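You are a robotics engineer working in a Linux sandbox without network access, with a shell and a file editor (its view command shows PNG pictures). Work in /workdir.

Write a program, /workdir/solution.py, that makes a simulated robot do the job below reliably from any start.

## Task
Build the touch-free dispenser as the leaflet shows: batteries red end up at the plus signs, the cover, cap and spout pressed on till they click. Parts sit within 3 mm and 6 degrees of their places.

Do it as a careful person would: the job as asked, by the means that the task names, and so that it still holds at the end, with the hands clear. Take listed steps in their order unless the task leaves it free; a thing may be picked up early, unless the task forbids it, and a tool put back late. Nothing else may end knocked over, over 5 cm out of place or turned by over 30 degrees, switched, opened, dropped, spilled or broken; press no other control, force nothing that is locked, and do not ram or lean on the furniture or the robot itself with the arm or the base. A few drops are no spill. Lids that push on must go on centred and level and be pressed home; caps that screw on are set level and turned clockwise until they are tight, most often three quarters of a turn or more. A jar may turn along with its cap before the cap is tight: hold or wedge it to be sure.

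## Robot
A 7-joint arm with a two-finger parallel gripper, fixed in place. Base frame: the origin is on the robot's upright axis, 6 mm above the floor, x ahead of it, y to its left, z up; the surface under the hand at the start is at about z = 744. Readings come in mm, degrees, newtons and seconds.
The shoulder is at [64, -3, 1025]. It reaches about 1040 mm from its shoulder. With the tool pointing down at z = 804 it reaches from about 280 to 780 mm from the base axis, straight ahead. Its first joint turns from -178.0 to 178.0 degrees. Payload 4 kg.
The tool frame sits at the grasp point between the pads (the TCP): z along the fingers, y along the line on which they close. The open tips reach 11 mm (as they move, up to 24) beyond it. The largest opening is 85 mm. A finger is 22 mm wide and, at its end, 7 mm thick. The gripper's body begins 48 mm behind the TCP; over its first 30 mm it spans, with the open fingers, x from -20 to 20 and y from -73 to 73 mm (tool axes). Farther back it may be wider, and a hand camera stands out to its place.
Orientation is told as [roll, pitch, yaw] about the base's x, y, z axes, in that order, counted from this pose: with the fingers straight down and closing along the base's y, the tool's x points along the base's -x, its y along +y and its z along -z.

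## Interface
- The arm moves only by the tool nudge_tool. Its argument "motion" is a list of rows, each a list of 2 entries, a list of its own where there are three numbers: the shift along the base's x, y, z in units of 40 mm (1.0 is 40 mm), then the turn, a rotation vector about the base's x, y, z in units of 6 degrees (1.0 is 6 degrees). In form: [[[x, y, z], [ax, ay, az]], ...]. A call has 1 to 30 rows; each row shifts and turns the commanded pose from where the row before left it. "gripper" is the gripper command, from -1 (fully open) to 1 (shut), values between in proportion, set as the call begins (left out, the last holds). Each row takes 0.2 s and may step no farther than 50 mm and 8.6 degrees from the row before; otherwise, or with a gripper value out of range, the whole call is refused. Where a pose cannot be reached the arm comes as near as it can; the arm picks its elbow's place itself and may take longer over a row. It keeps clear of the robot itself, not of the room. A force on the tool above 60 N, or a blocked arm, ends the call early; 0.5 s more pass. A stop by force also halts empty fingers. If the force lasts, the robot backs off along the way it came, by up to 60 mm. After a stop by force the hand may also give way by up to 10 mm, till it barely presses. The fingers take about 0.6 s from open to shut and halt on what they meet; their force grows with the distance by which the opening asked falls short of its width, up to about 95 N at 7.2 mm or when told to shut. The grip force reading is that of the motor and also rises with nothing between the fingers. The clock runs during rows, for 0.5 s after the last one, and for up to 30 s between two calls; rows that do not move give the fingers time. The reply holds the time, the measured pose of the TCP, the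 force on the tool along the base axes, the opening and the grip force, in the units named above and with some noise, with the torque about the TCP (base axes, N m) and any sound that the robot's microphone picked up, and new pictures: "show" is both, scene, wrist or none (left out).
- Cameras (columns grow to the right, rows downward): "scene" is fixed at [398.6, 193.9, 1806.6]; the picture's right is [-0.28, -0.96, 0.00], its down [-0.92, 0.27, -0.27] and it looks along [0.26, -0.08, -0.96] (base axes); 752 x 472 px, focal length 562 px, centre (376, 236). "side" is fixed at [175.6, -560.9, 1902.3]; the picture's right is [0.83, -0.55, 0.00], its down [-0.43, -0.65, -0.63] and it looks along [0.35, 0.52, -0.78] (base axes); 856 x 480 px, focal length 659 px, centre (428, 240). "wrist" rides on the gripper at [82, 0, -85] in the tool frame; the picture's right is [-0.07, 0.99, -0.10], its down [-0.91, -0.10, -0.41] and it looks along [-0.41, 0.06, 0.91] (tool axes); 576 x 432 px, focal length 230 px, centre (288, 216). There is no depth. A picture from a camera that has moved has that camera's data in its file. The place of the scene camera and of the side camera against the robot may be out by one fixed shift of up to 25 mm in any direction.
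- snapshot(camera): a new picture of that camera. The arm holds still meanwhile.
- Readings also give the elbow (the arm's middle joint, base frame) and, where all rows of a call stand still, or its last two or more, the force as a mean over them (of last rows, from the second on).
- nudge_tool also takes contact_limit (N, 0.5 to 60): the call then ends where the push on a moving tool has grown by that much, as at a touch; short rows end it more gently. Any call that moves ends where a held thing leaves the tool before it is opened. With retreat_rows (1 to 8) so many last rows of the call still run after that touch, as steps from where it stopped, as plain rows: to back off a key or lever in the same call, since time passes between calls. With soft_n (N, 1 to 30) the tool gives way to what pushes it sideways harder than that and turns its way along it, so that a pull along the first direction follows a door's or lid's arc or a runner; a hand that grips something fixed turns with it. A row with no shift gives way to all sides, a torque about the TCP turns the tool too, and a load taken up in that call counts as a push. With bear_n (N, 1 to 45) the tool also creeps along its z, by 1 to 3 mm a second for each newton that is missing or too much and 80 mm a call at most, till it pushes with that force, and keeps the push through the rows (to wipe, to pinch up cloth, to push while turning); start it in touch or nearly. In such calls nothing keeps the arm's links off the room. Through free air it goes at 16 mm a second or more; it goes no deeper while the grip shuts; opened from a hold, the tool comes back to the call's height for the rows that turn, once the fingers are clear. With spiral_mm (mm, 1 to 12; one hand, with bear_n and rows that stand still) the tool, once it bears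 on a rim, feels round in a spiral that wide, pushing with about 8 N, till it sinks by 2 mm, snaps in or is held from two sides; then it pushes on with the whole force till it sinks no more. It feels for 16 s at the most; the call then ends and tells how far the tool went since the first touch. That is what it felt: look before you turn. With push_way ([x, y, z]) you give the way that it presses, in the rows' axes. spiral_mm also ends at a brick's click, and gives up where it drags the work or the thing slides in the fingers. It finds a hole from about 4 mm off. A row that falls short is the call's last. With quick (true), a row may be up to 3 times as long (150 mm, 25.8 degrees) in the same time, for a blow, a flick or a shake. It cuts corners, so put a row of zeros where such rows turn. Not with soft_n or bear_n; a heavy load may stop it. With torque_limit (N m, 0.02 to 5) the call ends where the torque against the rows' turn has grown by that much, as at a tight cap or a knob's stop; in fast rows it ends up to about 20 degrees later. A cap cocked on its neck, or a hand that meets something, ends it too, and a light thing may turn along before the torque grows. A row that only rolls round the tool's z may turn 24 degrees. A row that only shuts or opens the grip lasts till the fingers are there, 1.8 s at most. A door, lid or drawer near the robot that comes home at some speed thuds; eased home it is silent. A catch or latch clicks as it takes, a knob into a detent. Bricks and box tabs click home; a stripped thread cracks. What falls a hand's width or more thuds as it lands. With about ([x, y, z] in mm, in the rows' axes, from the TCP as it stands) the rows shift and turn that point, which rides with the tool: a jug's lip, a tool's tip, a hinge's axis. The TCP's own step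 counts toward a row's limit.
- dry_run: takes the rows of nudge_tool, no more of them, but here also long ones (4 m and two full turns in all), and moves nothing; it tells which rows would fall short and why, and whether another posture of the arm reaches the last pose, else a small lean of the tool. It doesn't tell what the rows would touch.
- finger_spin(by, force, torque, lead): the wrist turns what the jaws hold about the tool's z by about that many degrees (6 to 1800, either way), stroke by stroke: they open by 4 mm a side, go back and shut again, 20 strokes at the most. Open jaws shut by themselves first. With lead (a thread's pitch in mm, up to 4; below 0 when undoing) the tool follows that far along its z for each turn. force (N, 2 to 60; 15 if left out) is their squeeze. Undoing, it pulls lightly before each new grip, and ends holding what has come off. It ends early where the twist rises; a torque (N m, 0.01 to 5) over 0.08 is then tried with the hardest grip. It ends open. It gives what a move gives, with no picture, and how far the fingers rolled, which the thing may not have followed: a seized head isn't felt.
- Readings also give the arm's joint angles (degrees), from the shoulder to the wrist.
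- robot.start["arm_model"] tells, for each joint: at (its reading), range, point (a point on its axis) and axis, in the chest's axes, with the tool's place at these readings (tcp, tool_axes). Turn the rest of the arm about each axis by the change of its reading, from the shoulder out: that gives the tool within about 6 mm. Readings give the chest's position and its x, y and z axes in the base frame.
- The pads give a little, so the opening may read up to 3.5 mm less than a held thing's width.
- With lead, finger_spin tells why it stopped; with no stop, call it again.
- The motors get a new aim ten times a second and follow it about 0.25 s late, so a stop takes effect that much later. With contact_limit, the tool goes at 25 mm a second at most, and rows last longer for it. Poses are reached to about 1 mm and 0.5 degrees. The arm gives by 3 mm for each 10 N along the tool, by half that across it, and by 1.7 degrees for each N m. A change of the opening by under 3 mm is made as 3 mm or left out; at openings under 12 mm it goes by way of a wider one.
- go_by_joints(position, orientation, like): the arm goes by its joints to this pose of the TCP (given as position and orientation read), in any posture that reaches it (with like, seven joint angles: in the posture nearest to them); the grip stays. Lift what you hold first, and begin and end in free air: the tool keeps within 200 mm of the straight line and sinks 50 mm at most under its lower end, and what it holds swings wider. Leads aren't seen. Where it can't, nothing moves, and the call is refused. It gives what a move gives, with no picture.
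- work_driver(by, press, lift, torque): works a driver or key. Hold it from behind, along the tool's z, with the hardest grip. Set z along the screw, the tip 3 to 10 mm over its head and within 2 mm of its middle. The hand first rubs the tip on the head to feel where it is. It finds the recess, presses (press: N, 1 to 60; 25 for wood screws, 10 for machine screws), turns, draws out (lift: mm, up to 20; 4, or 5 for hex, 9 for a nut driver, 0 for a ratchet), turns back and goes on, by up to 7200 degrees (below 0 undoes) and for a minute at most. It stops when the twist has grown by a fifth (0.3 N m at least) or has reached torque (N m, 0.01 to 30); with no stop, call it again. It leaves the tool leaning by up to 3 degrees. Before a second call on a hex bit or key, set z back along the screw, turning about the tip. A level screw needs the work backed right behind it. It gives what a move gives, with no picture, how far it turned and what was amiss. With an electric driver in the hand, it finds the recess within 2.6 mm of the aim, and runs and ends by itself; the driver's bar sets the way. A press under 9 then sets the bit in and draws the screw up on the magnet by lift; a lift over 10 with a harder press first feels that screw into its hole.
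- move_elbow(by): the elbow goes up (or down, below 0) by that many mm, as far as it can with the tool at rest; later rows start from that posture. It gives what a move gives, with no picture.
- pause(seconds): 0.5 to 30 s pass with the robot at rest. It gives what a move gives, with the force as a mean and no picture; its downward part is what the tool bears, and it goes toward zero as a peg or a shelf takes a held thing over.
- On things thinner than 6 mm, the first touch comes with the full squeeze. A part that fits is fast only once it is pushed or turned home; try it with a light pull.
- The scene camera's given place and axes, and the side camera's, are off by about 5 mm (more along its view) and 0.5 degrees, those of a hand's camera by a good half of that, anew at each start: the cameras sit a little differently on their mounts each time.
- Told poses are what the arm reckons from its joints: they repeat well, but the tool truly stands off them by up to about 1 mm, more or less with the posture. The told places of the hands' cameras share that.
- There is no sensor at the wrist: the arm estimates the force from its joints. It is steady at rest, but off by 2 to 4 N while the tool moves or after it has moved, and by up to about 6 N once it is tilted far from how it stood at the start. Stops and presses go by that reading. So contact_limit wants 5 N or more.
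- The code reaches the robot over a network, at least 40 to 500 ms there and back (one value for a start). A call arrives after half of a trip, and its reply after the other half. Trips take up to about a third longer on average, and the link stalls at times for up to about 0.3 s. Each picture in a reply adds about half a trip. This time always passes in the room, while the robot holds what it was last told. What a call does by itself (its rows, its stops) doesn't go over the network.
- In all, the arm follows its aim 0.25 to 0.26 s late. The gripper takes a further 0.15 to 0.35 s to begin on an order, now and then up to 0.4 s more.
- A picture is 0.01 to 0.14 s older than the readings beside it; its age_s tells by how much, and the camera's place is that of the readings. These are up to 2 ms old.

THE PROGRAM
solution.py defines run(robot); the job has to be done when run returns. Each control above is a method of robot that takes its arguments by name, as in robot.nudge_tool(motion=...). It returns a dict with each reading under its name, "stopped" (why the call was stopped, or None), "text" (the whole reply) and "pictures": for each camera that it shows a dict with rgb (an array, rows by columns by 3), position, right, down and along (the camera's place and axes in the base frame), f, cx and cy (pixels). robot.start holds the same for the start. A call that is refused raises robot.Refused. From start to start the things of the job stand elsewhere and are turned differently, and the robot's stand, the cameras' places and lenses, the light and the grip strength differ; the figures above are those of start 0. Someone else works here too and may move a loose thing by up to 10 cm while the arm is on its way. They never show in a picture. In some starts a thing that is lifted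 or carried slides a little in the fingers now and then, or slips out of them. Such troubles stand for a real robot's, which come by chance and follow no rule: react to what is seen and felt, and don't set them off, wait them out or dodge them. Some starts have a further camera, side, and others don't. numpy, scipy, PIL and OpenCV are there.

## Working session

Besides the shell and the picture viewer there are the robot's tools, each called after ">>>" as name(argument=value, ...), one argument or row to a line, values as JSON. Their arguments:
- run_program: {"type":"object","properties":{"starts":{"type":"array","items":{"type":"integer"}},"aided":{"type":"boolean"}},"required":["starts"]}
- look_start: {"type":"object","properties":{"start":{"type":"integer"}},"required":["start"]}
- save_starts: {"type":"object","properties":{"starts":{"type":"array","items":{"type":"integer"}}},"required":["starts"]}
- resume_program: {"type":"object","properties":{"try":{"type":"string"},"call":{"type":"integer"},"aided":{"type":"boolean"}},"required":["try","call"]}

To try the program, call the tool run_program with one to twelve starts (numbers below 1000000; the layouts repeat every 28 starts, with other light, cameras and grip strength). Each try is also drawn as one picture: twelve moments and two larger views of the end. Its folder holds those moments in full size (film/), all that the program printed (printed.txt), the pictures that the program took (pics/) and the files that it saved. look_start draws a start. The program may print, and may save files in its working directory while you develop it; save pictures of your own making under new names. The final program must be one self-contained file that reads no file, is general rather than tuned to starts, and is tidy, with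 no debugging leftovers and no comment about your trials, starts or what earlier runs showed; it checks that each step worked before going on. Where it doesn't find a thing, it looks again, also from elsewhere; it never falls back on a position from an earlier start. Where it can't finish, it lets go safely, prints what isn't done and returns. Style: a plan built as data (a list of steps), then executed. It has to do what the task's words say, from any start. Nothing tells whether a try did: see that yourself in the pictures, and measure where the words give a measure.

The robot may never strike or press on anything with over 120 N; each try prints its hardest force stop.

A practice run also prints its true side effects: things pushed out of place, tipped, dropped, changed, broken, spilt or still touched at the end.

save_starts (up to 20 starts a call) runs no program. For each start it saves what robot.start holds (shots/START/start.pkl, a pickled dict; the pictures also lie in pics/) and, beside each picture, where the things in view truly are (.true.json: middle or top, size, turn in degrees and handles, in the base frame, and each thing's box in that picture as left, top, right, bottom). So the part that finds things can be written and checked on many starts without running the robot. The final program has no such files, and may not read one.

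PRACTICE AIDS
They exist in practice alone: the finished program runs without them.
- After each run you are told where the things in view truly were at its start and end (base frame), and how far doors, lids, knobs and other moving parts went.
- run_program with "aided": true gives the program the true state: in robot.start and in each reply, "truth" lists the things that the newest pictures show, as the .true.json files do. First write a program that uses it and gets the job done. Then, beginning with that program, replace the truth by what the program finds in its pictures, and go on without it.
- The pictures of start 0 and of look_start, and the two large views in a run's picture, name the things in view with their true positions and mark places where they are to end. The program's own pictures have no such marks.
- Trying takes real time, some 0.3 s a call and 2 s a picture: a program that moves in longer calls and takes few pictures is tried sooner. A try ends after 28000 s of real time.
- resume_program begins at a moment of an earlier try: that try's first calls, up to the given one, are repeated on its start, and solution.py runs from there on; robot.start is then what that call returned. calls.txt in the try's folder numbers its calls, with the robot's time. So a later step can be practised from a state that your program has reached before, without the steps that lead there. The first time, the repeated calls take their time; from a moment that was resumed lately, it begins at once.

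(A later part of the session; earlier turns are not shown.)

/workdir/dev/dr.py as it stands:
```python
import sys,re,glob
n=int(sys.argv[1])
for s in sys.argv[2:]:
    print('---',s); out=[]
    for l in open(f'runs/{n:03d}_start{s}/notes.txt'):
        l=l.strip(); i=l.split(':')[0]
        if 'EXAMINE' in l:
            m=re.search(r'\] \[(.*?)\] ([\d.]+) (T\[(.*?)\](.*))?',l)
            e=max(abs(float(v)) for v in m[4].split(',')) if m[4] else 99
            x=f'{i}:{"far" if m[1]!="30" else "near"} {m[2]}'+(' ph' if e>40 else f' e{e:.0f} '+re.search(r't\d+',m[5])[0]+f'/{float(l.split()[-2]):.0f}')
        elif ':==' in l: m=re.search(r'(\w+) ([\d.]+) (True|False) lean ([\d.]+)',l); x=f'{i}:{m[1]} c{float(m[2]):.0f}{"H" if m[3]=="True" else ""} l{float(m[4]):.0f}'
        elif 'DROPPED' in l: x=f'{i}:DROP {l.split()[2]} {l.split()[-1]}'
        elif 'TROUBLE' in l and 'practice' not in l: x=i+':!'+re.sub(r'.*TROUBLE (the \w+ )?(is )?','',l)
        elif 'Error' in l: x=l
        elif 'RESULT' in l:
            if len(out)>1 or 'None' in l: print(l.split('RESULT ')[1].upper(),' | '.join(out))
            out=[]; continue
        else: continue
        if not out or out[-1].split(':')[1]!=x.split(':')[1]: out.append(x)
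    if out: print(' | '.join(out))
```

>>> run_program(
  starts=[31,36,38],
  aided=true,
)

```text
start 31: the program ran to its end; ended at 4381 s after 1157 calls; force stops 0; side effects: none; picture: runs/030_start31/film.png
truly, at the start (base frame, mm): dispenser base middle [156.0, -599.0, 784.0], turned -130.0 degrees; battery middle [467.0, -416.0, 784.0], turned 116.0 degrees; battery middle [429.0, -455.0, 784.0], turned -32.0 degrees; battery middle [405.0, -477.0, 784.0], turned -89.0 degrees; battery middle [381.0, -498.0, 784.0], turned -157.0 degrees; drip grille middle [465.0, -593.0, 768.0], turned -145.0 degrees; pump cartridge middle [420.0, -555.0, 795.0], turned -119.0 degrees; soap tank middle [542.0, -553.0, 807.0], turned 22.0 degrees; tank strainer middle [333.0, -522.0, 779.0], turned 24.0 degrees; battery cover middle [473.0, -488.0, 767.0], turned 35.0 degrees; tank cap middle [376.0, -591.0, 773.0], turned 161.0 degrees; dispenser spout middle [434.0, -642.0, 792.0], turned -139.0 degrees
truly, at the end (base frame, mm): dispenser base middle [156.0, -599.0, 784.0], turned -130.0 degrees; battery middle [204.0, -672.0, 797.0], turned -14.0 degrees; battery middle [226.0, -646.0, 797.0], turned -161.0 degrees; battery middle [215.0, -659.0, 797.0], turned -81.0 degrees; battery middle [237.0, -633.0, 797.0], turned 25.0 degrees; drip grille middle [105.0, -557.0, 770.0], turned 50.0 degrees; pump cartridge middle [147.0, -591.0, 812.0], turned -130.0 degrees; soap tank middle [185.0, -623.0, 836.0], turned 50.0 degrees; tank strainer middle [228.0, -440.0, 771.0], turned -154.0 degrees; battery cover middle [220.0, -652.0, 819.0], turned 50.0 degrees; tank cap middle [185.0, -623.0, 883.0], turned 47.0 degrees; dispenser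 spout middle [377.0, -508.0, 773.0], turned 56.0 degrees; dispenser parts tray middle [450.0, -545.0, 769.0], turned -138.0 degrees; white spray button middle [595.0, -444.0, 865.0], slid to -0.0 (shut 0.0, open 5.0); spray hood middle [595.0, -444.0, 862.0], turned -16.0 degrees; blue spray button middle [634.0, -493.0, 880.0], slid to -0.0 (shut 0.0, open 5.0)
truly, parts that move: white spray button slides from 0 (shut) to 5 (open) mm: -0 at the start, -0 to -0 on the way, -0 at the end; blue spray button slides from 0 (shut) to 5 (open) mm: -0 at the start, -0 to -0 on the way, -0 at the end

start 36: the program ran to its end; ended at 1921 s after 583 calls; force stops 0; side effects: none; picture: runs/030_start36/film.png
truly, at the start (base frame, mm): dispenser base middle [44.0, -546.0, 781.0], turned 162.0 degrees; battery middle [292.0, -534.0, 781.0], turned -15.0 degrees; battery middle [271.0, -570.0, 781.0], turned -91.0 degrees; battery middle [238.0, -585.0, 781.0], turned 154.0 degrees; battery middle [206.0, -599.0, 781.0], turned -166.0 degrees; drip grille middle [279.0, -755.0, 763.0], turned -33.0 degrees; pump cartridge middle [215.0, -646.0, 793.0], turned -90.0 degrees; soap tank middle [351.0, -696.0, 806.0], turned -44.0 degrees; tank strainer middle [146.0, -631.0, 775.0], turned -120.0 degrees; battery cover middle [288.0, -633.0, 762.0], turned 44.0 degrees; tank cap middle [167.0, -690.0, 768.0], turned 86.0 degrees; dispenser spout middle [213.0, -768.0, 790.0], turned -156.0 degrees; jar lid middle [-174.0, -568.0, 779.0], turned -96.0 degrees; travel jar middle [-174.0, -568.0, 766.0], turned -96.0 degrees; bottle cap middle [-295.0, -568.0, 831.0], turned -155.0 degrees; medium travel bottle middle [-295.0, -568.0, 793.0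], turned -155.0 degrees
truly, at the end (base frame, mm): dispenser base middle [44.0, -546.0, 781.0], turned 161.0 degrees; battery middle [-13.0, -624.0, 796.0], turned -34.0 degrees; battery middle [24.0, -637.0, 796.0], turned -110.0 degrees; battery middle [41.0, -643.0, 796.0], turned 88.0 degrees; battery middle [5.0, -631.0, 796.0], turned 54.0 degrees; drip grille middle [279.0, -755.0, 763.0], turned -33.0 degrees; pump cartridge middle [54.0, -517.0, 829.0], turned 161.0 degrees; soap tank middle [355.0, -706.0, 806.0], turned -43.0 degrees; tank strainer middle [172.0, -599.0, 775.0], turned -79.0 degrees; battery cover middle [15.0, -633.0, 819.0], turned -18.0 degrees; tank cap middle [172.0, -700.0, 768.0], turned 92.0 degrees; dispenser spout middle [213.0, -767.0, 789.0], turned -156.0 degrees; dispenser parts tray middle [263.0, -672.0, 764.0], turned -156.0 degrees; white spray button middle [477.0, -731.0, 859.0], slid to -0.0 (shut 0.0, open 5.0); blue spray button middle [458.0, -804.0, 874.0], slid to -0.0 (shut 0.0, open 5.0); spray top middle [477.0, -731.0, 803.0], turned -121.0 degrees
truly, parts that move: white spray button slides from 0 (shut) to 5 (open) mm: -0 at the start, -0 to -0 on the way, -0 at the end; blue spray button slides from 0 (shut) to 5 (open) mm: -0 at the start, -0 to -0 on the way, -0 at the end

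start 38: the program ran to its end; ended at 3796 s after 1008 calls; force stops 0; side effects: td cell2 was dropped, not set down; picture: runs/030_start38/film.png
truly, at the start (base frame, mm): dispenser base middle [503.0, 102.0, 781.0], turned -109.0 degrees; battery middle [557.0, 389.0, 782.0], turned 33.0 degrees; battery middle [533.0, 354.0, 782.0], turned -22.0 degrees; battery middle [555.0, 318.0, 782.0], turned 43.0 degrees; battery middle [554.0, 282.0, 782.0], turned -142.0 degrees; drip grille middle [716.0, 276.0, 764.0], turned -102.0 degrees; pump cartridge middle [614.0, 293.0, 793.0], turned 34.0 degrees; soap tank middle [713.0, 384.0, 807.0], turned 8.0 degrees; tank strainer middle [541.0, 228.0, 776.0], turned -136.0 degrees; battery cover middle [628.0, 372.0, 763.0], turned 170.0 degrees; tank cap middle [605.0, 217.0, 769.0], turned 1.0 degrees; dispenser spout middle [709.0, 217.0, 791.0], turned -91.0 degrees; dispenser parts tray middle [644.0, 303.0, 765.0], turned -91.0 degrees
truly, at the end (base frame, mm): dispenser base middle [502.0, 99.0, 781.0], turned -111.0 degrees; battery middle [591.0, 74.0, 796.0], turned 138.0 degrees; battery middle [578.0, 40.0, 796.0], turned 47.0 degrees; battery middle [536.0, 85.0, 794.0], turned -21.0 degrees; battery middle [584.0, 58.0, 796.0], turned -5.0 degrees; drip grille middle [433.0, 125.0, 766.0], turned 69.0 degrees; pump cartridge middle [490.0, 103.0, 812.0], turned -111.0 degrees; soap tank middle [333.0, -16.0, 803.0], turned -97.0 degrees; tank strainer middle [540.0, 229.0, 776.0], turned -136.0 degrees; battery cover middle [412.0, 299.0, 758.0], turned 180.0 degrees; tank cap middle [609.0, 238.0, 769.0], turned -6.0 degrees; dispenser spout middle [464.0, 113.0,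 874.0], turned -111.0 degrees; jar lid middle [595.0, -100.0, 780.0], turned -36.0 degrees; travel jar middle [595.0, -100.0, 767.0], turned -36.0 degrees; dispenser parts tray middle [643.0, 303.0, 765.0], turned -92.0 degrees; dosing cup middle [774.0, 66.0, 775.0], turned -87.0 degrees
truly, parts that move: white spray button slides from 0 (shut) to 5 (open) mm: -0 at the start, -0 to -0 on the way, -0 at the end; blue spray button slides from 0 (shut) to 5 (open) mm: -0 at the start, -0 to -0 on the way, -0 at the end
```

```bash
cd /workdir && ls && wc -l src/*.py && export OMP_NUM_THREADS=1 PYTHONPATH=$PYTHONPATH:dev && python dev/dr.py 30 31 36 38 2>&1 | cut -c1-220 | head -120
```

```text
dev
mk.sh
pics
runs
shots
solution.py
src
src_023
src_026
src_old1
src_old2
start0
v
  199 src/10_geometry.py
   31 src/20_shapes.py
  114 src/25_things.py
  174 src/30_edges.py
  174 src/35_find.py
  199 src/40_arm.py
  124 src/45_grips.py
  383 src/50_bench.py
  397 src/60_build.py
 1795 total
--- 31
BATTERY 1 TRUE 19:battery c6H l0 | 32:DROP way t90 | 54:near 0.96 e1 t90/89 | 62:battery c16 l1 | 81:battery c17 l54 | 99:battery c6H l0
BATTERY 3 TRUE 142:battery c6H l0 | 156:DROP seat t0
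BATTERY 4 TRUE 180:near 0.43 e36 t0/20 | 194:near 0.36 ph | 201:near 0.35 e32 t0/52 | 226:battery c5H l2
COVER TRUE 251:cover c3H l14 | 262:DROP low t0 | 284:near 0.97 e0 t0/4 | 284:cover c2H l5
PUMP TRUE 315:pump c0H l0 | 326:DROP way t100 | 348:near 0.97 e2 t100/101 | 356:pump c11 l11 | 383:pump c10 l48 | 407:pump c1H l0
GRILLE TRUE 477:grille c6 l5 | 488:DROP low t0 | 510:near 0.99 e1 t0/0 | 517:near 0.99 e1 t0/1 | 523:near 0.89 ph | 528:grille c5 l6 | 552:grille c3H l0
TANK TRUE 579:tank c1H l12 | 590:DROP low t0 | 611:near 0.94 e1 t0/0 | 611:tank c1H l12
STRAINER NONE 637:strainer c6H l1 | 650:DROP way t85 | 672:near 0.91 e1 t85/84 | 684:strainer c41 l6
CAP TRUE 903:cap c1H l1 | 917:DROP seat t0
SPOUT NONE 940:spout c1H l17 | 952:DROP way t90 | 974:near 0.39 ph | 980:near 0.66 e25 t90/176 | 993:near 0.62 e37 t90/47 | 1000:near 0.63 e26 t90/179 | 1013:near 0.47 ph | 1026:near 0.67 ph | 1033:near 0.46 ph | 1047:ne
--- 36
BATTERY 1 TRUE 32:near 0.85 e1 t0/5 | 32:battery c4H l0 | 45:DROP low t0 | 66:near 0.83 e1 t90/90 | 70:cover c18 l19 | 94:battery c18 l6 | 114:battery c17 l36 | 131:battery c4H l0 | 134:!something near the battery is not
BATTERY 3 TRUE 180:battery c4H l0 | 193:DROP way t0 | 214:near 0.88 e0 t79/75 | 218:battery c15 l21 | 234:battery c4H l0
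COVER TRUE 278:cover c2H l6 | 291:DROP low t0 | 313:near 0.97 e1 t0/1 | 313:cover c2H l6
PUMP NONE 344:pump c0H l0 | 359:DROP seat t74 | 368:!not in its place | 389:near 0.56 e3 t74/87 | 403:near 0.59 e2 t74/87 | 416:near 0.51 ph | 429:near 0.51 e16 t74/94 | 442:near 0.60 e2 t74/90 | 449:!no pump is to be fo
GRILLE NONE 458:tank c2 l12 | 470:DROP low t0 | 478:grille c7H l18 | 484:!met something beside the grille | 493:grille c7H l24 | 499:!met something beside the grille | 508:grille c7H l17 | 514:!met something beside the g
TANK NONE 583:!no tank is to be found
--- 38
BATTERY 1 NONE 19:battery c4H l0 | 34:DROP seat t0 | 43:!not in its place | 63:near 0.90 e0 t90/89 | 71:battery c15 l1 | 90:battery c17 l48 | 107:battery c5H l0 | 127:!does not go in | 131:battery c4 l0 | 138:battery c4H
BATTERY 3 TRUE 228:battery c4H l0 | 242:DROP way t90 | 289:near 0.40 e24 t90/87 | 296:battery c4H l1
BATTERY 4 TRUE 385:near 0.33 e26 t90/92 | 398:near 0.32 e25 t90/90 | 412:near 0.16 e34 t180/1 | 419:near 0.24 e17 t180/2 | 419:battery c4H l1
COVER NONE 448:cover c2H l4 | 460:DROP way t180 | 482:near 0.92 e1 t180/3 | 488:near 0.64 ph | 488:cover c3H l8 | 503:!does not go in | 503:cover c0H l6 | 513:!does not go in | 513:cover c0H l6 | 523:!does not go in | 52
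PUMP TRUE 573:pump c0H l0 | 589:DROP seat t1
GRILLE TRUE 633:grille c6 l7 | 646:DROP way t0 | 668:near 1.00 e0 t0/2 | 668:grille c3H l2
TANK NONE 692:tank c2H l18 | 704:DROP way t101 | 725:near 0.82 e2 t101/99 | 733:tank c14 l15 | 762:tank c10 l48 | 787:tank c1H l0 | 804:!does not go in | 804:tank c0H l0 | 814:!does not go in | 814:tank c0H l1 | 824:!doe
SPOUT TRUE 850:spout c0H l5 | 864:DROP seat t90 | 873:!not in its place | 894:near 0.90 e1 t90/91 | 898:spout c15 l13 | 904:!met something beside the spout | 925:near 0.56 ph | 931:near 0.43 ph | 945:near 0.85 e1 t90/91 
```

```bash
cd /workdir && cat src/60_build.py
```

```text
# ------------------------------------------------------------------ building

Move = namedtuple("Move", "cost grip width pick target")


def cheapest(grips):
    """The best of the grips, as a move from its first stop to its last."""
    if not len(grips.costs):
        return Move(np.inf, None, None, None, None)
    grip, width, cost, stops = (field[grips.costs.argmin()] for field in grips)
    return Move(cost, grip, width, stops[0], stops[-1] @ inverse(grip))


def backed_off(tool, body, width, distance):
    """A hand drawn back along its fingers till their tips are so far short of a body."""
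    return tool @ shift(z=moved(inverse(tool), corners_of(body))[:, 2].min() - tip_reach(width) - distance)


class Builder:
    """Carries out the steps."""

    FIRM, HARDEST = 30.0, 52.0

    def __init__(self, bench):
        self.arm, self.bench = bench.arm, bench

    def fitting(self, part, grips, body, lift=LIFT, play=PICK_PLAY, slants=(0,), without=(), turns=None):
        room = Room(body, self.bench.floor, self.bench.bodies(part, *without))
        return fitting(self.arm, grips, turns or part.kind.turns, slants, body, room, lift, play)

    def grips_now(self, part, without=()):
        """The grips that the hand can take on a part as it is, or the one that it has."""
        bench = self.bench
        if bench.held:
            return Grips(*(np.array([field]) for field in (bench.grip, bench.width, 0.0, [self.arm.pose])))
        slants = (0, -4, 4, -8, 8, -12, 12) if part.kind.turns == 2 else (0,)
        return self.fitting(part, grips_of(part.kind, bench.scale), part.body, slants=slants, without=without)

    def stages(self, part, *attitudes):
        """A part put down on a free spot, or an upright spout on its peg, turned every way."""
        bench = self.bench
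        if bench.takes_peg(part.kind.shape, attitudes[0]):
            peg = moved(bench.tray.pose, bench.peg)
            return [Body(SPOUT, upright(*peg, yaw), bench.scale) for yaw in range(0, 360, 30)]
        spot = bench.free_spot()
        return [resting(part.kind.shape, bench.scale, spot, turn(z=yaw) @ attitude)
                for attitude in attitudes for yaw in range(0, max(part.kind.sweep(attitude), 1), 30)]

    def by_way_of(self, stages, part, first, onward):
        """The best move to a stage with one of the first grips, counting the onward grip from there too."""
        moves = [cheapest(self.fitting(part, first, stage)) for stage in stages]
        more = [cheapest(self.fitting(part, onward, self.bench.settled(stage))).cost for stage in stages]
        return min((move._replace(cost=move.cost + cost) for move, cost in zip(moves, more)),
                   key=lambda move: move.cost)

    def next_move(self, part, step):
        """Which part to move next and how, and whether that takes it home.

        If it has toppled, or no good grip serves both where it is and at its seat, it is put down elsewhere
        to be gripped anew. If it is hemmed in, a neighbour is put aside first.
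        """
        seat, lift, every = self.bench.seat(step), step.stroke + HOVER, grips_of(part.kind, self.bench.scale)
        toppled = angle_between(part.body.pose[:3, 2], seat.pose[:3, 2]) > 45
        first = self.grips_now(part)
        direct = cheapest(self.fitting(part, first, seat, lift, RELEASE_PLAY))
        last = self.fitting(part, every, seat, lift, RELEASE_PLAY)
        detour = cheapest(last).cost + 5
        if direct.cost < detour and not toppled:
            return part, direct, True
        options = [(direct.cost + 30 * toppled, part, direct)]
        if len(first.costs):
            stages = self.stages(part, seat.pose)
            move = self.by_way_of(stages, part, first, last)
            options.append((move.cost, part, move))
            if toppled and move.cost > 20:
                move = self.way_onto_side(part, first, self.fitting(part, every, stages[0], turns=12))
                options.append((move.cost + detour, part, move))
        other = self.in_the_way(part) if cheapest(first).cost > 8 else None
        if other:
            move = self.way_aside(other)
            options.append((move.cost + detour, other, move))
        cost, mover, move = min(options, key=lambda option: option[0])
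        if not np.isfinite(cost):
            raise Trouble(f"the {part.kind.name} cannot be gripped")
        return mover, move, move is direct

    def way_onto_side(self, part, first, righting):
        """A move that lays a toppled part ready for one of the righting grips, or else just out in the open."""
        stages = self.stages(part, part.kind.falls[0], part.kind.rest_nearest(part.body.pose))
        move = self.by_way_of(stages, part, first, righting)
        return move if np.isfinite(move.cost) else self.way_aside(part, toll=40)

    def in_the_way(self, part):
        """The loose neighbour that hinders gripping a part most and can itself be gripped, if any."""
        neighbours = {other for other in self.bench.loose() if other is not part and other.kind.shape is not SPOUT
                      and norm(middle_of(other.body) - middle_of(part.body)) < 160}
        alone, worst, most = cheapest(self.grips_now(part, without=neighbours)).cost, None, 0.5
        for other in neighbours if np.isfinite(alone) else ():
            hindrance = cheapest(self.grips_now(part, without=neighbours - {other})).cost - alone
            hindrance = min(hindrance, 20) - cheapest(self.grips_now(other)).cost / 10
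            if hindrance > most:
                worst, most = other, hindrance
        return worst

    def way_aside(self, part, toll=0):
        """The best move that puts a part down elsewhere, the same way up or nearly."""
        grips, stages = self.grips_now(part), self.stages(part, part.kind.rest_nearest(part.body.pose))
        move = min((cheapest(self.fitting(part, grips, stage)) for stage in stages), key=lambda move: move.cost)
        return move._replace(cost=move.cost + toll)

    def approach(self, part, move, wary):
        """Comes down to a part in two stages, looking each time; gives the pose for gripping it."""
        arm, bench = self.arm, self.bench
        grip = inverse(part.body.pose) @ move.pick
        near = backed_off(move.pick, part.body, move.width, 18)
        arm.set_gap(FULLY_OPEN)
        bench.go(arm.within_reach(shift(z=max(bench.ceiling() + 22 - near[2, 3], 0)) @ near, spare=5))
        far = bench.look()
        bench.sight_loose(part, [far])
        if wary and bench.check([far]):
            raise Trouble(f"something near the {part.kind.name} is not where it was")
        arm.set_gap(move.width + PICK_PLAY)
        arm.line(arm.within_reach(backed_off(part.body.pose @ grip, part.body, move.width, 18), spare=5), pace=15)
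        bench.sight_loose(part, [far, bench.look()])
        return part.body.pose @ grip

    def pick(self, part, move, wary):
        """Grips a part, a thin-walled one more gently, and lifts it."""
        arm, bench = self.arm, self.bench
        tool = self.approach(part, move, wary)
        arm.line(tool, pace=5, contact_limit=arm.TOUCH)
        note(' down', (arm.pose - tool)[:3, 3], bool(arm.reply['stopped']))  #dev
        if arm.pose[2, 3] - tool[2, 3] > 2:
            part.lost = True
            raise Trouble(f"the fingers met something beside the {part.kind.name}")
        miss = (inverse(tool) @ arm.pose)[:3, 3] * (1, 0, 1)
        arm.set_gap(move.width - 4.5)
        note(' grip', arm.gap - move.width, arm.reply['gripper_force'], arm.force)  #dev
        if arm.squeeze < (28 if part.kind.mouth else 42):
            arm.set_gap(move.width - 7.7)
            note(' grip', arm.gap - move.width, arm.reply['gripper_force'], arm.force)  #dev
        bench.held, bench.grip, bench.width = part, move.grip @ shift(*miss), move.width
        bench.feel_held()
        arm.line(shift(z=LIFT) @ arm.aim, pace=6)
        note(' lift', arm.force)  #dev
        bench.feel_held()

    def carry(self, pose):
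        """Carries the held part over everything to a pose, and takes a picture there."""
        bench, grip = self.bench, self.bench.grip
        bench.go(pose @ grip)
        view = bench.look()
        if norm(rotation_between(grip, bench.grip)) > 4:
            raise Trouble(f"the {bench.held.kind.name} has swung in the fingers")
        return view

    def release(self):
        arm, bench, part = self.arm, self.bench, self.bench.held
        part.body, bench.held = bench.carried(), None
        arm.set_gap(bench.width + RELEASE_PLAY)
        arm.line(arm.within_reach(backed_off(arm.aim, part.body, bench.width, 20), spare=4))

    def put_down(self, target):
        arm, bench, part = self.arm, self.bench, self.bench.held
        self.carry(shift(z=25) @ target)
        if bench.takes_peg(part.kind.shape, target):
            self.enter(placed(target, moved(bench.tray.pose, bench.peg)), PEG)
        else:
            arm.line(shift(z=12) @ target @ bench.grip)
            self.lower(target)
        self.release()
        part.body = bench.settled(part.body)

    def proud(self, home):
        """How far the held part is above a pose."""
        return (self.arm.pose - home @ self.bench.grip)[2, 3]

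    def lower(self, home):
        """Lowers the held part till it rests on something, at a pose or before."""
        arm = self.arm
        for depth in (3.5, 9):
            if depth < 5 or self.proud(home) < -2:
                arm.sink(arm.pose[2, 3] - self.proud(home) - depth)
        self.bench.feel_held()

    def line_up(self, home, stroke):
        """Brings the held part's foot just over the mouth of its seat."""
        arm, bench = self.arm, self.bench
        corners = corners_of(bench.held.body._replace(pose=home))
        foot = moved(inverse(home), np.r_[home[:2, 3], corners[:, 2].min()])
        arm.line(shift(z=stroke + 3) @ home @ bench.grip, pace=5, still=1, contact_limit=arm.TOUCH)
        for _ in range(4):
            point = moved(bench.carried().pose, foot)
            error = (moved(home, foot) - point) * (1, 1, 0)
            note(' align', error[:2], rotation_between(bench.carried().pose, home))  #dev
            if norm(error) < 0.3:
                break
            arm.trim(point, 0.8 * error)

    def wriggle(self, home):
        """Twists a round part to and fro under a light push. A host that has play then slips under its middle."""
        arm = self.arm
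        poses = []
        for phase in np.linspace(0, np.pi, 17)[1:]:
            sway = 1.5 * np.sin(phase) * np.array([np.cos(3 * phase), np.sin(3 * phase)])
            poses.append(shift(*sway) @ about(home[:3, 3], turn(z=10 * np.sin(4 * phase))) @ arm.aim)
        arm.follow(poses, bear_n=5, push_way=[0, 0, -1])
        note(' WRIGGLE', self.proud(home), arm.reply['stopped'], arm.force, (arm.pose - home @ self.bench.grip)[:2, 3])  #dev
        self.bench.feel_held()

    def enter(self, home, stroke, tight=0, wobbly=False):
        """Lowers the held part gently as far as it should go freely, feeling round for the way if it catches."""
        arm, bench = self.arm, self.bench
        stroke, free = stroke * bench.scale, tight * bench.scale + 3
        self.line_up(home, stroke)
        self.lower(home)
        note(' in', self.proud(home), 'of', stroke, bool(arm.reply['stopped']), arm.force, arm.clicks)  #dev
        for _ in range(2):
            if wobbly and self.proud(home) > max(free, stroke / 2):
                self.wriggle(home)
        before = np.inf
        while free < self.proud(home) < before - 2:
            before = self.proud(home)
            arm.follow([], still=2, bear_n=10, spiral_mm=3, push_way=[0, 0, -1])
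            note(' SPIRAL', self.proud(home), arm.reply['stopped'], arm.force, (arm.pose - home @ self.bench.grip)[:2, 3])  #dev
            bench.feel_held()
        if self.proud(home) > max(free, stroke / 2):
            arm.line(shift(z=stroke + 8 - min(self.proud(home), stroke)) @ arm.aim, pace=5)
            raise Trouble(f"the {bench.held.kind.name} does not go in")

    def insert(self, step, target):
        """Takes the held part into its seat and lets go of it; tells whether it was felt or heard to go home."""
        arm, bench = self.arm, self.bench
        seat, clicks = inverse(bench.base.pose) @ target, arm.clicks
        view = self.carry(shift(z=step.stroke + HOVER) @ target)
        base = bench.sight_base(view)
        if base is None:
            bench.find_base()
            raise Trouble("the base is not where it was")
        aside = bench.sight_host(step, view)
        home = base.pose @ seat if aside is None else shift(*aside) @ bench.base.pose @ seat
        self.enter(home, step.stroke, step.tight, wobbly=step.host is TANK)
        felt = abs(self.proud(home)) < 2
        if step.tight:
            force, goal = (self.HARDEST, -4) if step.clicks else (min(0.7 * arm.squeeze, self.FIRM), 0.5)
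            arm.bear_down(force, lambda: arm.clicks > clicks or self.proud(home) < goal, home @ bench.grip)
            bench.feel_held()
        self.release()
        return arm.clicks > clicks if step.tight else felt

    def set_tips_on(self, part, step, body):
        """Rests the fingertips on a part, seen as this body in its seat, and tips it upright if it leans.

        The camera keeps the part's front in sight. Gives the hand's pose for when the part is home.
        """
        arm, bench, seat = self.arm, self.bench, self.bench.seat(step)
        gap = part.kind.mouth * bench.scale
        crown = (0, 0, seat.shape.height * seat.scale if seat.pose[2, 2] > 0 else 0)
        top, goal = moved(body.pose, crown), moved(seat.pose, crown)
        lean = rotation_between(seat.pose, body.pose) * (1, 1, 0)
        lean, above = lean * (norm(lean) > 3), top + (0, 0, 20)
        tools = [about(above, turn(*lean)) @ hand_pose(above + (0, 0, tip_reach(gap)), yaw) for yaw in range(0, 360, 15)]
        tools = shift(z=-20) @ np.array([arm.within_reach(tool, above) for tool in tools])
        homes = about(goal, turn(*-lean)) @ shift(*goal - top) @ tools
        crowding = Room(seat, bench.floor, bench.bodies(part)).crowding(homes, gap + 3, 0)
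        best = (arm.strain(tools) + crowding.clip(0, 50) + ramp(tools[:, :3, 0] @ seat.pose[:3, 1], 0, 0.5)).argmin()
        tool, home = tools[best], arm.within_reach(homes[best], goal, spare=5)
        arm.set_gap(gap)
        bench.go(shift(z=20) @ tool)
        if lean.any():
            arm.line(shift(z=-5) @ tool, pace=3)
            arm.line(placed(home, np.r_[home[:2, 3], arm.aim[2, 3]]), pace=1)
        else:
            arm.sink(tool[2, 3] - 4)
        note(' PRESS', arm.pose[2, 3] - home[2, 3], top - goal, lean)  #dev
        return home

    def press(self, part, step, body):
        """Presses a part into its seat with the fingertips; tells whether it was felt or heard to go home.

        The spout may swivel under them, so it is watched.
        """
        def done():
            if arm.clicks > clicks or arm.pose[2, 3] < home[2, 3] - 5:
                return True
            return body.shape is SPOUT and bench.turned(bench.in_seat(part, step, [arm.picture()]).body, step) > 4

        arm, bench, clicks = self.arm, self.bench, self.arm.clicks
        home = self.set_tips_on(part, step, body)
        arm.bear_down(self.HARDEST if step.tight else self.FIRM, done, home)
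        level = abs(arm.pose[2, 3] - home[2, 3]) < 2
        arm.line(shift(z=20) @ arm.aim)
        return arm.clicks > clicks if step.clicks else level

    def confirm(self, part, step, felt):
        """Makes sure that a part is home, pressing on it if need be.

        A catch counts only once it is heard. It holds the part as it stands, so a turned one is not pressed.
        """
        bench = self.bench
        body = bench.sight_seated(part, step, felt)
        home = felt if step.tight else bench.is_home(body, step)
        if not home and (felt if body is None else not step.clicks or bench.turned(body, step) < 3):
            felt = self.press(part, step, body or bench.seat(step))
            body = bench.sight_seated(part, step, felt)
            home = felt or not step.clicks and bench.is_home(body, step)
        if not home:
            part.body, part.lost = body or part.body, body is None
            jammed = body and step.tight and not step.clicks
            raise (Impasse if jammed else Trouble)(f"the {part.kind.name} is not in its place")
        if step.clicks and not bench.is_home(body, step):
            print(f"{step.name}: it has clicked, but does not look square in its place")
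        part.step = step

    def choose(self, step):
        """The loose part that suits a step best. A fallen one goes first, as it may lie in the way."""
        seat = self.bench.seat(step)
        loose = [part for part in self.bench.loose() if part.kind is step.kind]
        if not loose:
            raise Impasse(f"no {step.kind.name} is to be found")
        return max(loose, key=lambda part: part.body.pose[:3, 2] @ seat.pose[:3, 2] + 1.5 * part.fallen)

    def rise(self):
        """Takes the empty hand straight up, over everything, and opens it."""
        arm = self.arm
        arm.travel(arm.within_reach(placed(arm.aim, np.r_[arm.aim[:2, 3], self.bench.ceiling() + 30])), 0)
        arm.set_gap(FULLY_OPEN)

    def attempt(self, step):
        """Moves one part once; tells whether the step is done. A part that slips over its seat may have dropped in."""
        bench = self.bench
        astray = any(part.lost for part in bench.parts) and not bench.held
        if astray:
            self.rise()
            bench.search([step.kind], bench.look_round(middle_of(bench.tray)))
        part, move, home = self.next_move(bench.held or self.choose(step), step)
        note('==', step.name, part.kind.name, move.cost, home, 'lean', angle_between(move.pick[:3, 2], (0, 0, -1)), 'w', move.width, 't', self.arm.reply['t'])  #dev
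        if not bench.held:
            self.pick(part, move, wary=not astray)
        if not home:
            self.put_down(move.target)
            return False
        try:
            felt = self.insert(step, move.target)
        except Slip:
            if norm((part.body.pose - move.target)[:2, 3]) > 20:
                raise
            self.rise()
            felt = False
        self.confirm(part, step, felt)
        return True

    def let_go(self):
        """Puts down whatever is held, as it hangs."""
        bench = self.bench
        if bench.held:
            move = self.way_aside(bench.held)
            if move.target is None:
                raise Trouble(f"the {bench.held.kind.name} cannot be put down")
            self.put_down(move.target)
        return True

    def withdraw(self):
        """Takes the hand up and back, clear of everything."""
        arm, bench = self.arm, self.bench
        point = np.r_[(arm.shoulder + 400 * arm.facing)[:2], bench.floor + 340]
        return arm.travel(hand_pose(point, arm.easy_yaw(point)), bench.floor + 260)


def persist(robot, name, action, tries):
    """Repeats an action till it gives a result; None if it never does."""
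    for _ in range(tries):
        try:
            result = action()
        except (Trouble, robot.Refused) as trouble:
            print(f"{name}: {trouble}")
            note('TROUBLE', trouble)  #dev
            if isinstance(trouble, Impasse):
                break
            continue
        if result:
            return result
    return None


def run(robot):
    bench = Bench(Arm(robot))
    builder = Builder(bench)
    plus_signs = persist(robot, "survey", bench.survey, 3)
    plan = plan_for(plus_signs or [True] * len(WELLS))
    while plus_signs and plan and persist(robot, plan[0].name, lambda: builder.attempt(plan[0]), 12):
        plan.pop(0)
    persist(robot, "letting go", builder.let_go, 3)
    persist(robot, "withdrawing", builder.withdraw, 2)
    print("Not done: " + ", ".join(step.name for step in plan) if plan else "The dispenser is built.")
```

```bash
cd /workdir && cat src/50_bench.py
```

```text
# ------------------------------------------------ what is known of the bench

class Trouble(Exception):
    """Something did not go as it should."""


class Slip(Trouble):
    """A part has left the fingers."""


class Impasse(Trouble):
    """Trouble that another try would not mend."""


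class Part:
    """A part with its last seen body and, once it is fitted, its step. A lost one may have fallen, too."""

    def __init__(self, kind, body):
        self.kind, self.body, self.lost, self.fallen, self.step = kind, body, True, False, None


def overlaps(body, others):
    return any(other.shape.distance(moved(inverse(other.pose), middle_of(body)) / other.scale) < 3 for other in others)


def distance_between(one, other):
    """How far two bodies are apart; negative if one reaches into the other."""
    return min(body.shape.distance(moved(inverse(body.pose) @ pose, shape.edges[:, :3] * scale) / body.scale).min()
               for body, (shape, pose, scale) in ((one, other), (other, one)))


def distinct(sightings, tilt):
    """The sightings, less each whose body is near an earlier one's and tilted from it by no more than so much."""
    kept = []
    for found, body in sightings:
        if not any(norm(middle_of(body) - middle_of(other)) < 25
                   and angle_between(body.pose[:3, 2], other.pose[:3, 2]) <= tilt for _, other in kept):
            kept.append(Sighting(found, body))
    return kept


class Bench:
    """Finds the base, the tray and the parts, and keeps track of them, in the hand too."""

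    SURE, DOUBTFUL, FAINT = 0.66, 0.5, 0.33

    def __init__(self, arm):
        self.arm, self.floor, self.parts = arm, ROUGH_FLOOR, []
        self.base = self.tray = self.peg = self.held = self.grip = self.width = None

    @property
    def scale(self):
        return self.base.scale

    def seat(self, step):
        """The body of a step's part when it is home."""
        return Body(step.kind.shape, self.base.pose @ placed(step.seat, step.seat[:3, 3] * self.scale), self.scale)

    def carried(self):
        return self.held.body._replace(pose=self.arm.pose @ inverse(self.grip))

    def loose(self):
        return [part for part in self.parts if not (part.step or part.lost or part is self.held)]

    def bodies(self, *but):
        """The base, the tray, its rim, and the parts that rest in known places."""
        return ([self.base, self.tray, self.tray._replace(shape=TRAY_RIM)]
                + [self.seat(part.step) for part in self.parts if part.step and part not in but]
                + [part.body for part in self.loose() if part not in but])

    def solid_for(self, part):
        """The bodies that a loose part cannot reach into; batteries stand in the tray's holes."""
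        return [body for body in self.bodies(part) if not (body.shape is TRAY and part.kind.shape is BATTERY)]

    def takes_peg(self, shape, attitude):
        """Whether a part in this attitude is put down on the tray's peg."""
        return shape is SPOUT and attitude[2, 2] > 0.9 and self.peg is not None

    def settled(self, body):
        """A part that has been put down, once it is let go: on its peg, the spout sags towards its arm."""
        if self.takes_peg(body.shape, body.pose):
            return body._replace(pose=body.pose @ about((0, 0, PEG / 2), turn(x=SAG)))
        return body

    def ceiling(self):
        """A height that is clear of everything."""
        return max(self.floor + 105, *(corners_of(body)[:, 2].max() for body in self.bodies())) + 20

    def hang(self, tool):
        """How far below the TCP the fingers and what they hold reach."""
        if not self.held:
            return 30.0
        return max(30.0, tool[2, 3] - corners_of(self.held.body._replace(pose=tool @ inverse(self.grip)))[:, 2].min())

    def feel_held(self):
        """Makes sure that the held part, if any, still keeps the fingers apart."""
        part = self.held
        if part:
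            part.body = self.carried()
            if self.arm.gap < self.width - 3.3:
                part.lost, part.fallen, self.held = True, True, None
                raise Slip(f"the {part.kind.name} is not in the fingers")

    def go(self, tool):
        """Takes the hand, and what it holds, over everything to a pose."""
        arrived = self.arm.travel(tool, self.ceiling() + max(self.hang(tool), self.hang(self.arm.pose)))
        self.feel_held()
        if not arrived:
            raise Trouble("the arm was stopped on its way")

    def look(self):
        """A wrist picture; it also tells how the held part, if any, sits in the fingers."""
        view = self.arm.look()
        self.feel_held()
        if self.held:
            found, body = find_held(self.carried(), self.arm.pose, self.arm.gap, view)
            old = self.carried(); ch = (body.pose - old.pose)[:3, 3]; note(' held' if norm(ch) < 1.5 else ' SLID', found, ch, rotation_between(old.pose, body.pose), truth_error(self.held.kind, body), self.arm.gap); keep(view, body)  #dev
            if found > self.DOUBTFUL - 0.05:
                self.grip = inverse(body.pose) @ self.arm.pose
            view.riders.append(self.carried())
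        return view

    def look_at(self, point, distance, twist=0.0, tilt=0.0, slant=12.0):
        """Takes a picture of a point, seen at a slant to the fingers, which stay clear of everything."""
        arm = self.arm
        tool = hand_pose(point, arm.easy_yaw(point) + twist)
        tool = about(point, turn(*np.cross(arm.outward(point), (0, 0, tilt)))) @ tool
        for further in range(0, 200, 10):
            pose = arm.within_reach(tool @ shift(*-arm.camera - (distance + further) * turn(y=-slant)[:3, 2]), point)
            if pose[2, 3] > self.ceiling() + self.hang(pose) - 10:
                break
        self.go(pose)
        return self.look()

    def look_round(self, point, distance=250):
        """Pictures of a place on the bench from three sides."""
        point = np.r_[point[:2], self.floor + 30]
        return [self.look_at(point, distance + more, twist) for more, twist in ((0, -70), (60, 0), (0, 70))]

    def wide_views(self):
        """Pictures of the whole bench: those at hand first, then new ones from other places."""
        arm = self.arm
        yield from arm.fixed_views()
        for bearing in (0, 35, -35):
            point = arm.shoulder + moved(turn(z=bearing), arm.facing) * 480
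            arm.travel(hand_pose(np.r_[point[:2], self.floor + 380], arm.easy_yaw(point)), self.floor + 300)
            yield arm.look()
            yield from arm.fixed_views()

    def rough_place(self, shape, scales):
        """A large thing's rough place, from the fixed cameras or else from the hand's."""
        for view in self.wide_views():
            middle = view.on_level(view.centre, self.floor)
            best = find([Body(shape, upright(*middle), scale) for scale in scales], [view], 480, 360,
                        (10, 10, 0.1, 0.1, 0.1, 5, 0.03), cell=3.0, number=3)[0]
            if best.merit > self.SURE:
                return best.body
        raise Trouble("the base or the tray is nowhere to be seen")

    def survey(self):
        """Finds everything, and tells which battery wells bear a plus sign."""
        self.base = self.rough_place(BASE, (0.95, 1.0, 1.05))
        self.tray = self.rough_place(TRAY, (self.scale,))
        self.parts = [Part(kind, self.tray) for kind in KINDS.values()
                      for _ in range(len(WELLS) if kind.shape is BATTERY else 1)]
        self.arm.unwind(self.floor + 340)
        views = self.measure_base()
        tray_views = self.look_round(middle_of(self.tray))
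        self.calibrate([self.base] * len(views + tray_views), views + tray_views)
        self.search(KINDS.values(), tray_views)
        patch = np.array(list(itertools.product(range(-5, 6), range(-3, 4), [0])))
        signs = [moved(self.base.pose, (patch + (x, SIGN_Y, DECK)) * self.scale) for x in WELLS]
        reds = [[likeness(view.colours(view.pixels(sign)), "red").mean() for view in views] for sign in signs]
        note('signs', np.median(reds, 1))  #dev
        return [np.median(red) > 0.14 for red in reds]

    def measure_base(self):
        """Measures the base from all round; gives the pictures."""
        views = [self.look_at(middle_of(self.base), 310)]
        guesses = [self.base._replace(scale=self.scale * factor) for factor in (0.96, 1, 1.04)]
        self.base = find(guesses, views, 150, 90, (10, 10, 0.1, 0.1, 0.1, 5, 0.04), cell=1.5, number=2)[0].body
        deck = moved(self.base.pose, (0, -10, DECK))
        views += [self.look_at(deck, 200, twist, tilt) for twist, tilt in ((-90, 0), (0, 32), (90, 0), (0, -10))]
        guides = [find([self.base], [view], 30, 4, (6, 6, 10, 0.1, 0.1, 2), number=2)[0].body for view in views]
        self.calibrate(guides, views, checked=views)
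        return views

    def calibrate(self, guides, views, checked=()):
        """Takes the kit's size, the bench's height and the camera's seat from pictures of the base."""
        base, mount = fit_mount(guides, views)
        for view in views:
            view.mount = mount
        note('calib', mount[:3, 3], rotation_between(np.eye(4), mount), base.pose[:3, 3], base.scale, [support(base, [view]) for view in views], true_floor())  #dev
        if any(support(base, [view], within=1.5) < self.SURE for view in checked):
            raise Trouble("the base could not be measured")
        self.arm.mount, self.floor = mount, base.pose[2, 3]
        self.base = self.levelled(base)

    def levelled(self, body):
        return body._replace(pose=upright(*body.pose[:2, 3], self.floor, heading(body.pose[:, 0])))

    def sight_base(self, view):
        """The base as one close picture shows it, or None if it is not where it was."""
        base = fit_pose(self.base, [view], (2, 2, 0.7, 0.15, 0.15, 1), self.bodies()[1:])
        if support(base, [view], self.bodies()[1:]) < 0.7: note('LOW base', support(base, [view], self.bodies()[1:]))  #dev
        if support(base, [view], self.bodies()[1:]) < 0.58:
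            return None
        self.base = self.levelled(base)
        return base

    def sight_host(self, step, view):
        """How far the fitted part that a step's part goes onto stands aside in the play of its own seat."""
        for part in self.parts:
            if part.kind.shape is step.host:
                seat, others = self.seat(part.step), self.bodies(part)
                body = fit_pose(seat, [view], (0.7, 0.7, 0.3, 0.2, 0.2, 1), others, (3, 2, 1.5))
                top = (0, 0, seat.shape.height)
                note(' host', support(body, [view], others), moved(body.pose, top) - moved(seat.pose, top))  #dev
                if support(body, [view], others) > self.DOUBTFUL:
                    return (moved(body.pose, top) - moved(seat.pose, top))[:2]
        return None

    def find_base(self):
        """Finds the base again, from one side after another."""
        last = self.base
        for distance, twist in ((310, 0), (330, -70), (330, 70), (430, 0)):
            view = self.look_at(middle_of(last), distance, twist)
            for sighting in find([last], [view], 170, 360, (10, 10, 0.1, 0.1, 0.1, 5), cell=2.0, number=3):
                self.base = self.levelled(sighting.body)
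                if self.sight_base(view):
                    return
            self.base = last
        raise Trouble("the base is nowhere to be seen")

    def search(self, wanted, views):
        """Finds the tray in pictures of it, and the lost parts that stand on it; the wanted kinds wherever they are."""
        guess = self.levelled(self.tray)._replace(scale=self.scale)
        rough = find([guess], views, 130, 360, (10, 10, 0.1, 0.1, 0.1, 5), cell=2.0, number=4)[0].body
        self.tray = max((fit_pose(adjusted(rough, (x, y, 0, 0, 0, yaw)), views, (3, 3, 0.1, 0.1, 0.1, 2))
                         for x, y, yaw in itertools.product((0, -4, 4), (0, -4, 4), (0, 180))),
                        key=lambda tray: support(tray, views))
        self.check(views)
        for number, part in itertools.product((8, 30), self.parts):
            if part.lost and not part.fallen:
                best = self.seek(part, views, middle_of(self.tray), 170, [TRAY_FLOOR], part.kind.stances, number)[0]
                if best.merit > self.SURE:
                    self.record(part, best.body)
        for part in self.parts:
            if part.lost and part.kind in wanted:
                self.hunt(part)

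    def seek(self, part, views, point, radius, levels, attitudes, number):
        """Sightings of a part round a point, resting on one of the levels in one of the attitudes; the best first."""
        others, sightings = self.bodies(part), []
        for level, attitude in itertools.product(levels, attitudes):
            sweep = part.kind.sweep(attitude)
            guess = resting(part.kind.shape, self.scale, np.r_[point[:2], self.floor + level * self.scale], attitude)
            sightings += find([guess], views, radius, sweep, (4, 4, 1, 2, 2, 8 if sweep else 0.01), others,
                              number=number)
        sightings = [sighting for sighting in sightings if not overlaps(sighting.body, self.solid_for(part))]
        sightings = sorted(sightings, key=lambda sighting: -sighting.merit) or [Sighting(0, part.body)]
        note('seek', part.kind.name, sightings[0].merit, truth_error(part.kind, sightings[0].body))  #dev
        return sightings

    def seek_fallen(self, part, views, point, radius, hints=()):
        """Sightings of a part that may lie in any way round a point, leaning on something too; the likeliest first.

        The grille's plain underside fits wherever its top does, so it is held to be upright more readily.
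        """
        def gap(body):
            return min(corners_of(body)[:, 2].min() - self.floor,
                       *(distance_between(body, other) for other in self.solid_for(part)))

        def doubt(sighting):
            favour = 0.1 if part.kind.shape is GRILLE else 0.015
            return norm((middle_of(sighting.body) - point)[:2]) / 1500 - favour * sighting.body.pose[2, 2] - sighting.merit

        others = self.bodies(part)
        level = self.seek(part, views, point, radius, [2, 14, DECK], part.kind.stances + part.kind.falls, 5)
        guesses = [body for _, body in distinct(sorted(level, key=doubt), 30) if -12 < gap(body) < 16]
        return sorted((Sighting(found, body) for guess in [*hints, *guesses][:8]
                       for found, body in find_leaning(guess, views, others) if -4 < gap(body) < 6
                       and sum(view.shows(corners_of(body), others).mean() for view in views) > 1.4), key=doubt)

    def hunt(self, part):
        """Seeks a part round where it was last, then all over the bench. Each find is checked from close by."""
        arm = self.arm
        places = [middle_of(body) for body in (part.body, self.base, self.tray)]
        places += [arm.shoulder + moved(turn(z=bearing), arm.facing) * 430 for bearing in (-35, 0, 35)]
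        best = Sighting(0, None)
        for number, place in enumerate(places):
            for found, body in distinct(self.seek_fallen(part, self.look_round(place), place, 230), 180)[:3]:
                if found > max(self.FAINT, best.merit - 0.1):
                    close = self.seek_fallen(part, self.look_round(middle_of(body), 190), middle_of(body), 50, [body])
                    if close: note('EXAMINE', part.kind.name, middle_of(close[0].body), [30], close[0].merit, truth_error(part.kind, close[0].body), angle_between(close[0].body.pose[:3, 2], (0, 0, 1)), found)  #dev
                    best = max([best, *close[:1]], key=lambda sighting: sighting.merit)
            if best.merit > self.SURE + 0.1 - 0.03 * number:
                self.record(part, best.body)
                return

    def record(self, part, body):
        """Notes where a part rests. An upright spout also tells where on the tray its peg is."""
        part.body, part.lost = body, False
        if body.shape is SPOUT and body.pose[2, 2] > 0.98 and body.pose[2, 3] < self.floor + 10:
            self.peg = moved(inverse(self.tray.pose), moved(body.pose, (0, 0, PEG / 2)) - (0, 0, PEG / 2))

    def check(self, views):
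        """Marks as lost each loose part that should show well in the pictures but does not; tells if any."""
        loose = self.loose()
        for part in loose:
            others, corners = self.bodies(part), corners_of(part.body)
            good = [view for view in views
                    if view.shows(corners, others).mean() > 0.7 and norm(corners - view.eye).min() > 110]
            if good:
                body = fit_pose(part.body, good, (1, 1, 0.5, 0.5, 0.5, 1), others, (2.5, 1.5))
                found = merit(body, good, others)
                part.lost = found < (self.DOUBTFUL if len(good) > 1 else self.FAINT)
                if len(good) > 1 and found > self.SURE:
                    self.record(part, body)
                if merit(body, good, others) < 0.45: note('LOW', part.kind.name, merit(body, good, others), truth_error(part.kind, part.body)); keep(good[-1], body)  #dev
        return any(part.lost for part in loose)

    def sight_loose(self, part, views):
        """Measures a loose part anew. It is lost if the last picture should show it but does not."""
        others, slack = self.bodies(part), 2 / len(views)
        spread = (slack, slack, 0.4 * len(views) - 0.2, 0.3, 0.3, 3 if part.kind.sweep(part.body.pose) else 0.01)
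        nudges = [((*aside, 0, 0, 0, 0), 0.1 * any(aside)) for aside in itertools.product((0, -4, 4), repeat=2)]
        body, view = explain(part.body, views, others, None, spread, nudges).body, views[-1]
        edges = moved(body.pose, view.trace(body).points * body.scale)
        hidden = view.shows(edges, others).sum() <= len(edges) / 2
        note(' look', merit(body, [view], others), middle_of(body) - middle_of(part.body), truth_error(part.kind, body), 'HIDDEN' * int(hidden))  #dev
        if merit(body, [view], others) > self.DOUBTFUL:
            self.record(part, body)
        elif not hidden:
            part.lost = True
            raise Trouble(f"the {part.kind.name} is not where it was")

    def in_seat(self, part, step, views, felt=False):
        """A sighting of a part in its seat. Less evidence will do for its being home if it was felt to go home."""
        found, body = find_seated(self.seat(step), step.stroke, views, self.bodies(part), 0.08 + 0.2 * felt)
        seat = self.seat(step); keep(views[-1], body); note(' seated', found, (body.pose - seat.pose)[:3, 3], rotation_between(seat.pose, body.pose), truth_error(part.kind, seat), felt)  #dev
        return Sighting(found + 0.2 * felt, body)

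    def sight_seated(self, part, step, felt):
        """A part as it shows in its seat, seen from three more sides unless all is well; None if it does not show."""
        found, body = self.in_seat(part, step, [self.look()], felt)
        if found > self.SURE and self.is_home(body, step):
            return body
        seat = self.seat(step)
        top = np.r_[seat.pose[:2, 3], corners_of(seat)[:, 2].max()]
        views = [self.look_at(top, 190, twist, slant=25) for twist in (-80, 0, 80)]
        found, body = self.in_seat(part, step, views, felt)
        return body if found > self.SURE - 0.1 else None

    def turned(self, body, step):
        """By how many degrees a body is turned in its seat."""
        return abs(rotation_between(self.seat(step).pose, body.pose)[2]) if step.kind.turns < ROUND else 0.0

    def is_home(self, body, step):
        seat = self.seat(step)
        return (body is not None and norm((body.pose - seat.pose)[:3, 3]) < 2.2 and self.turned(body, step) < 5.5
                and angle_between(body.pose[:3, 2], seat.pose[:3, 2]) < 4)

    def free_spot(self):
        """The roomiest place on the bare bench near the tray and in easy reach."""
        arm, cell, count = self.arm, 2.0, 301
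        between = (middle_of(self.base) + middle_of(self.tray)) / 2
        centre = np.r_[(between - 120 * arm.outward(between))[:2], self.floor]
        points = level_grid(centre, cell, count)
        apart = np.min([body.shape.distance(moved(inverse(body.pose), points) / body.scale)
                        for body in self.bodies()], 0)
        bare = np.zeros((count, count), bool)
        for twist in (-50, 50):
            bare |= bare_surface(self.look_at(centre, 340, twist), points, (apart > 20) & (apart < 70))
        room = cv2.distanceTransform(np.pad(bare & (apart > 0), 1).astype(np.uint8), cv2.DIST_L2, 3)[1:-1, 1:-1] * cell
        ease = np.minimum(room, 100) - apart / 10 - np.abs(norm((points - arm.shoulder)[..., :2]) - 480) / 10
        best = np.unravel_index(ease.argmax(), ease.shape)
        note('spot', points[best], room[best], apart[best])  #dev
        if room[best] < 55:
            raise Trouble("there is no room to put anything down")
        return points[best]
```

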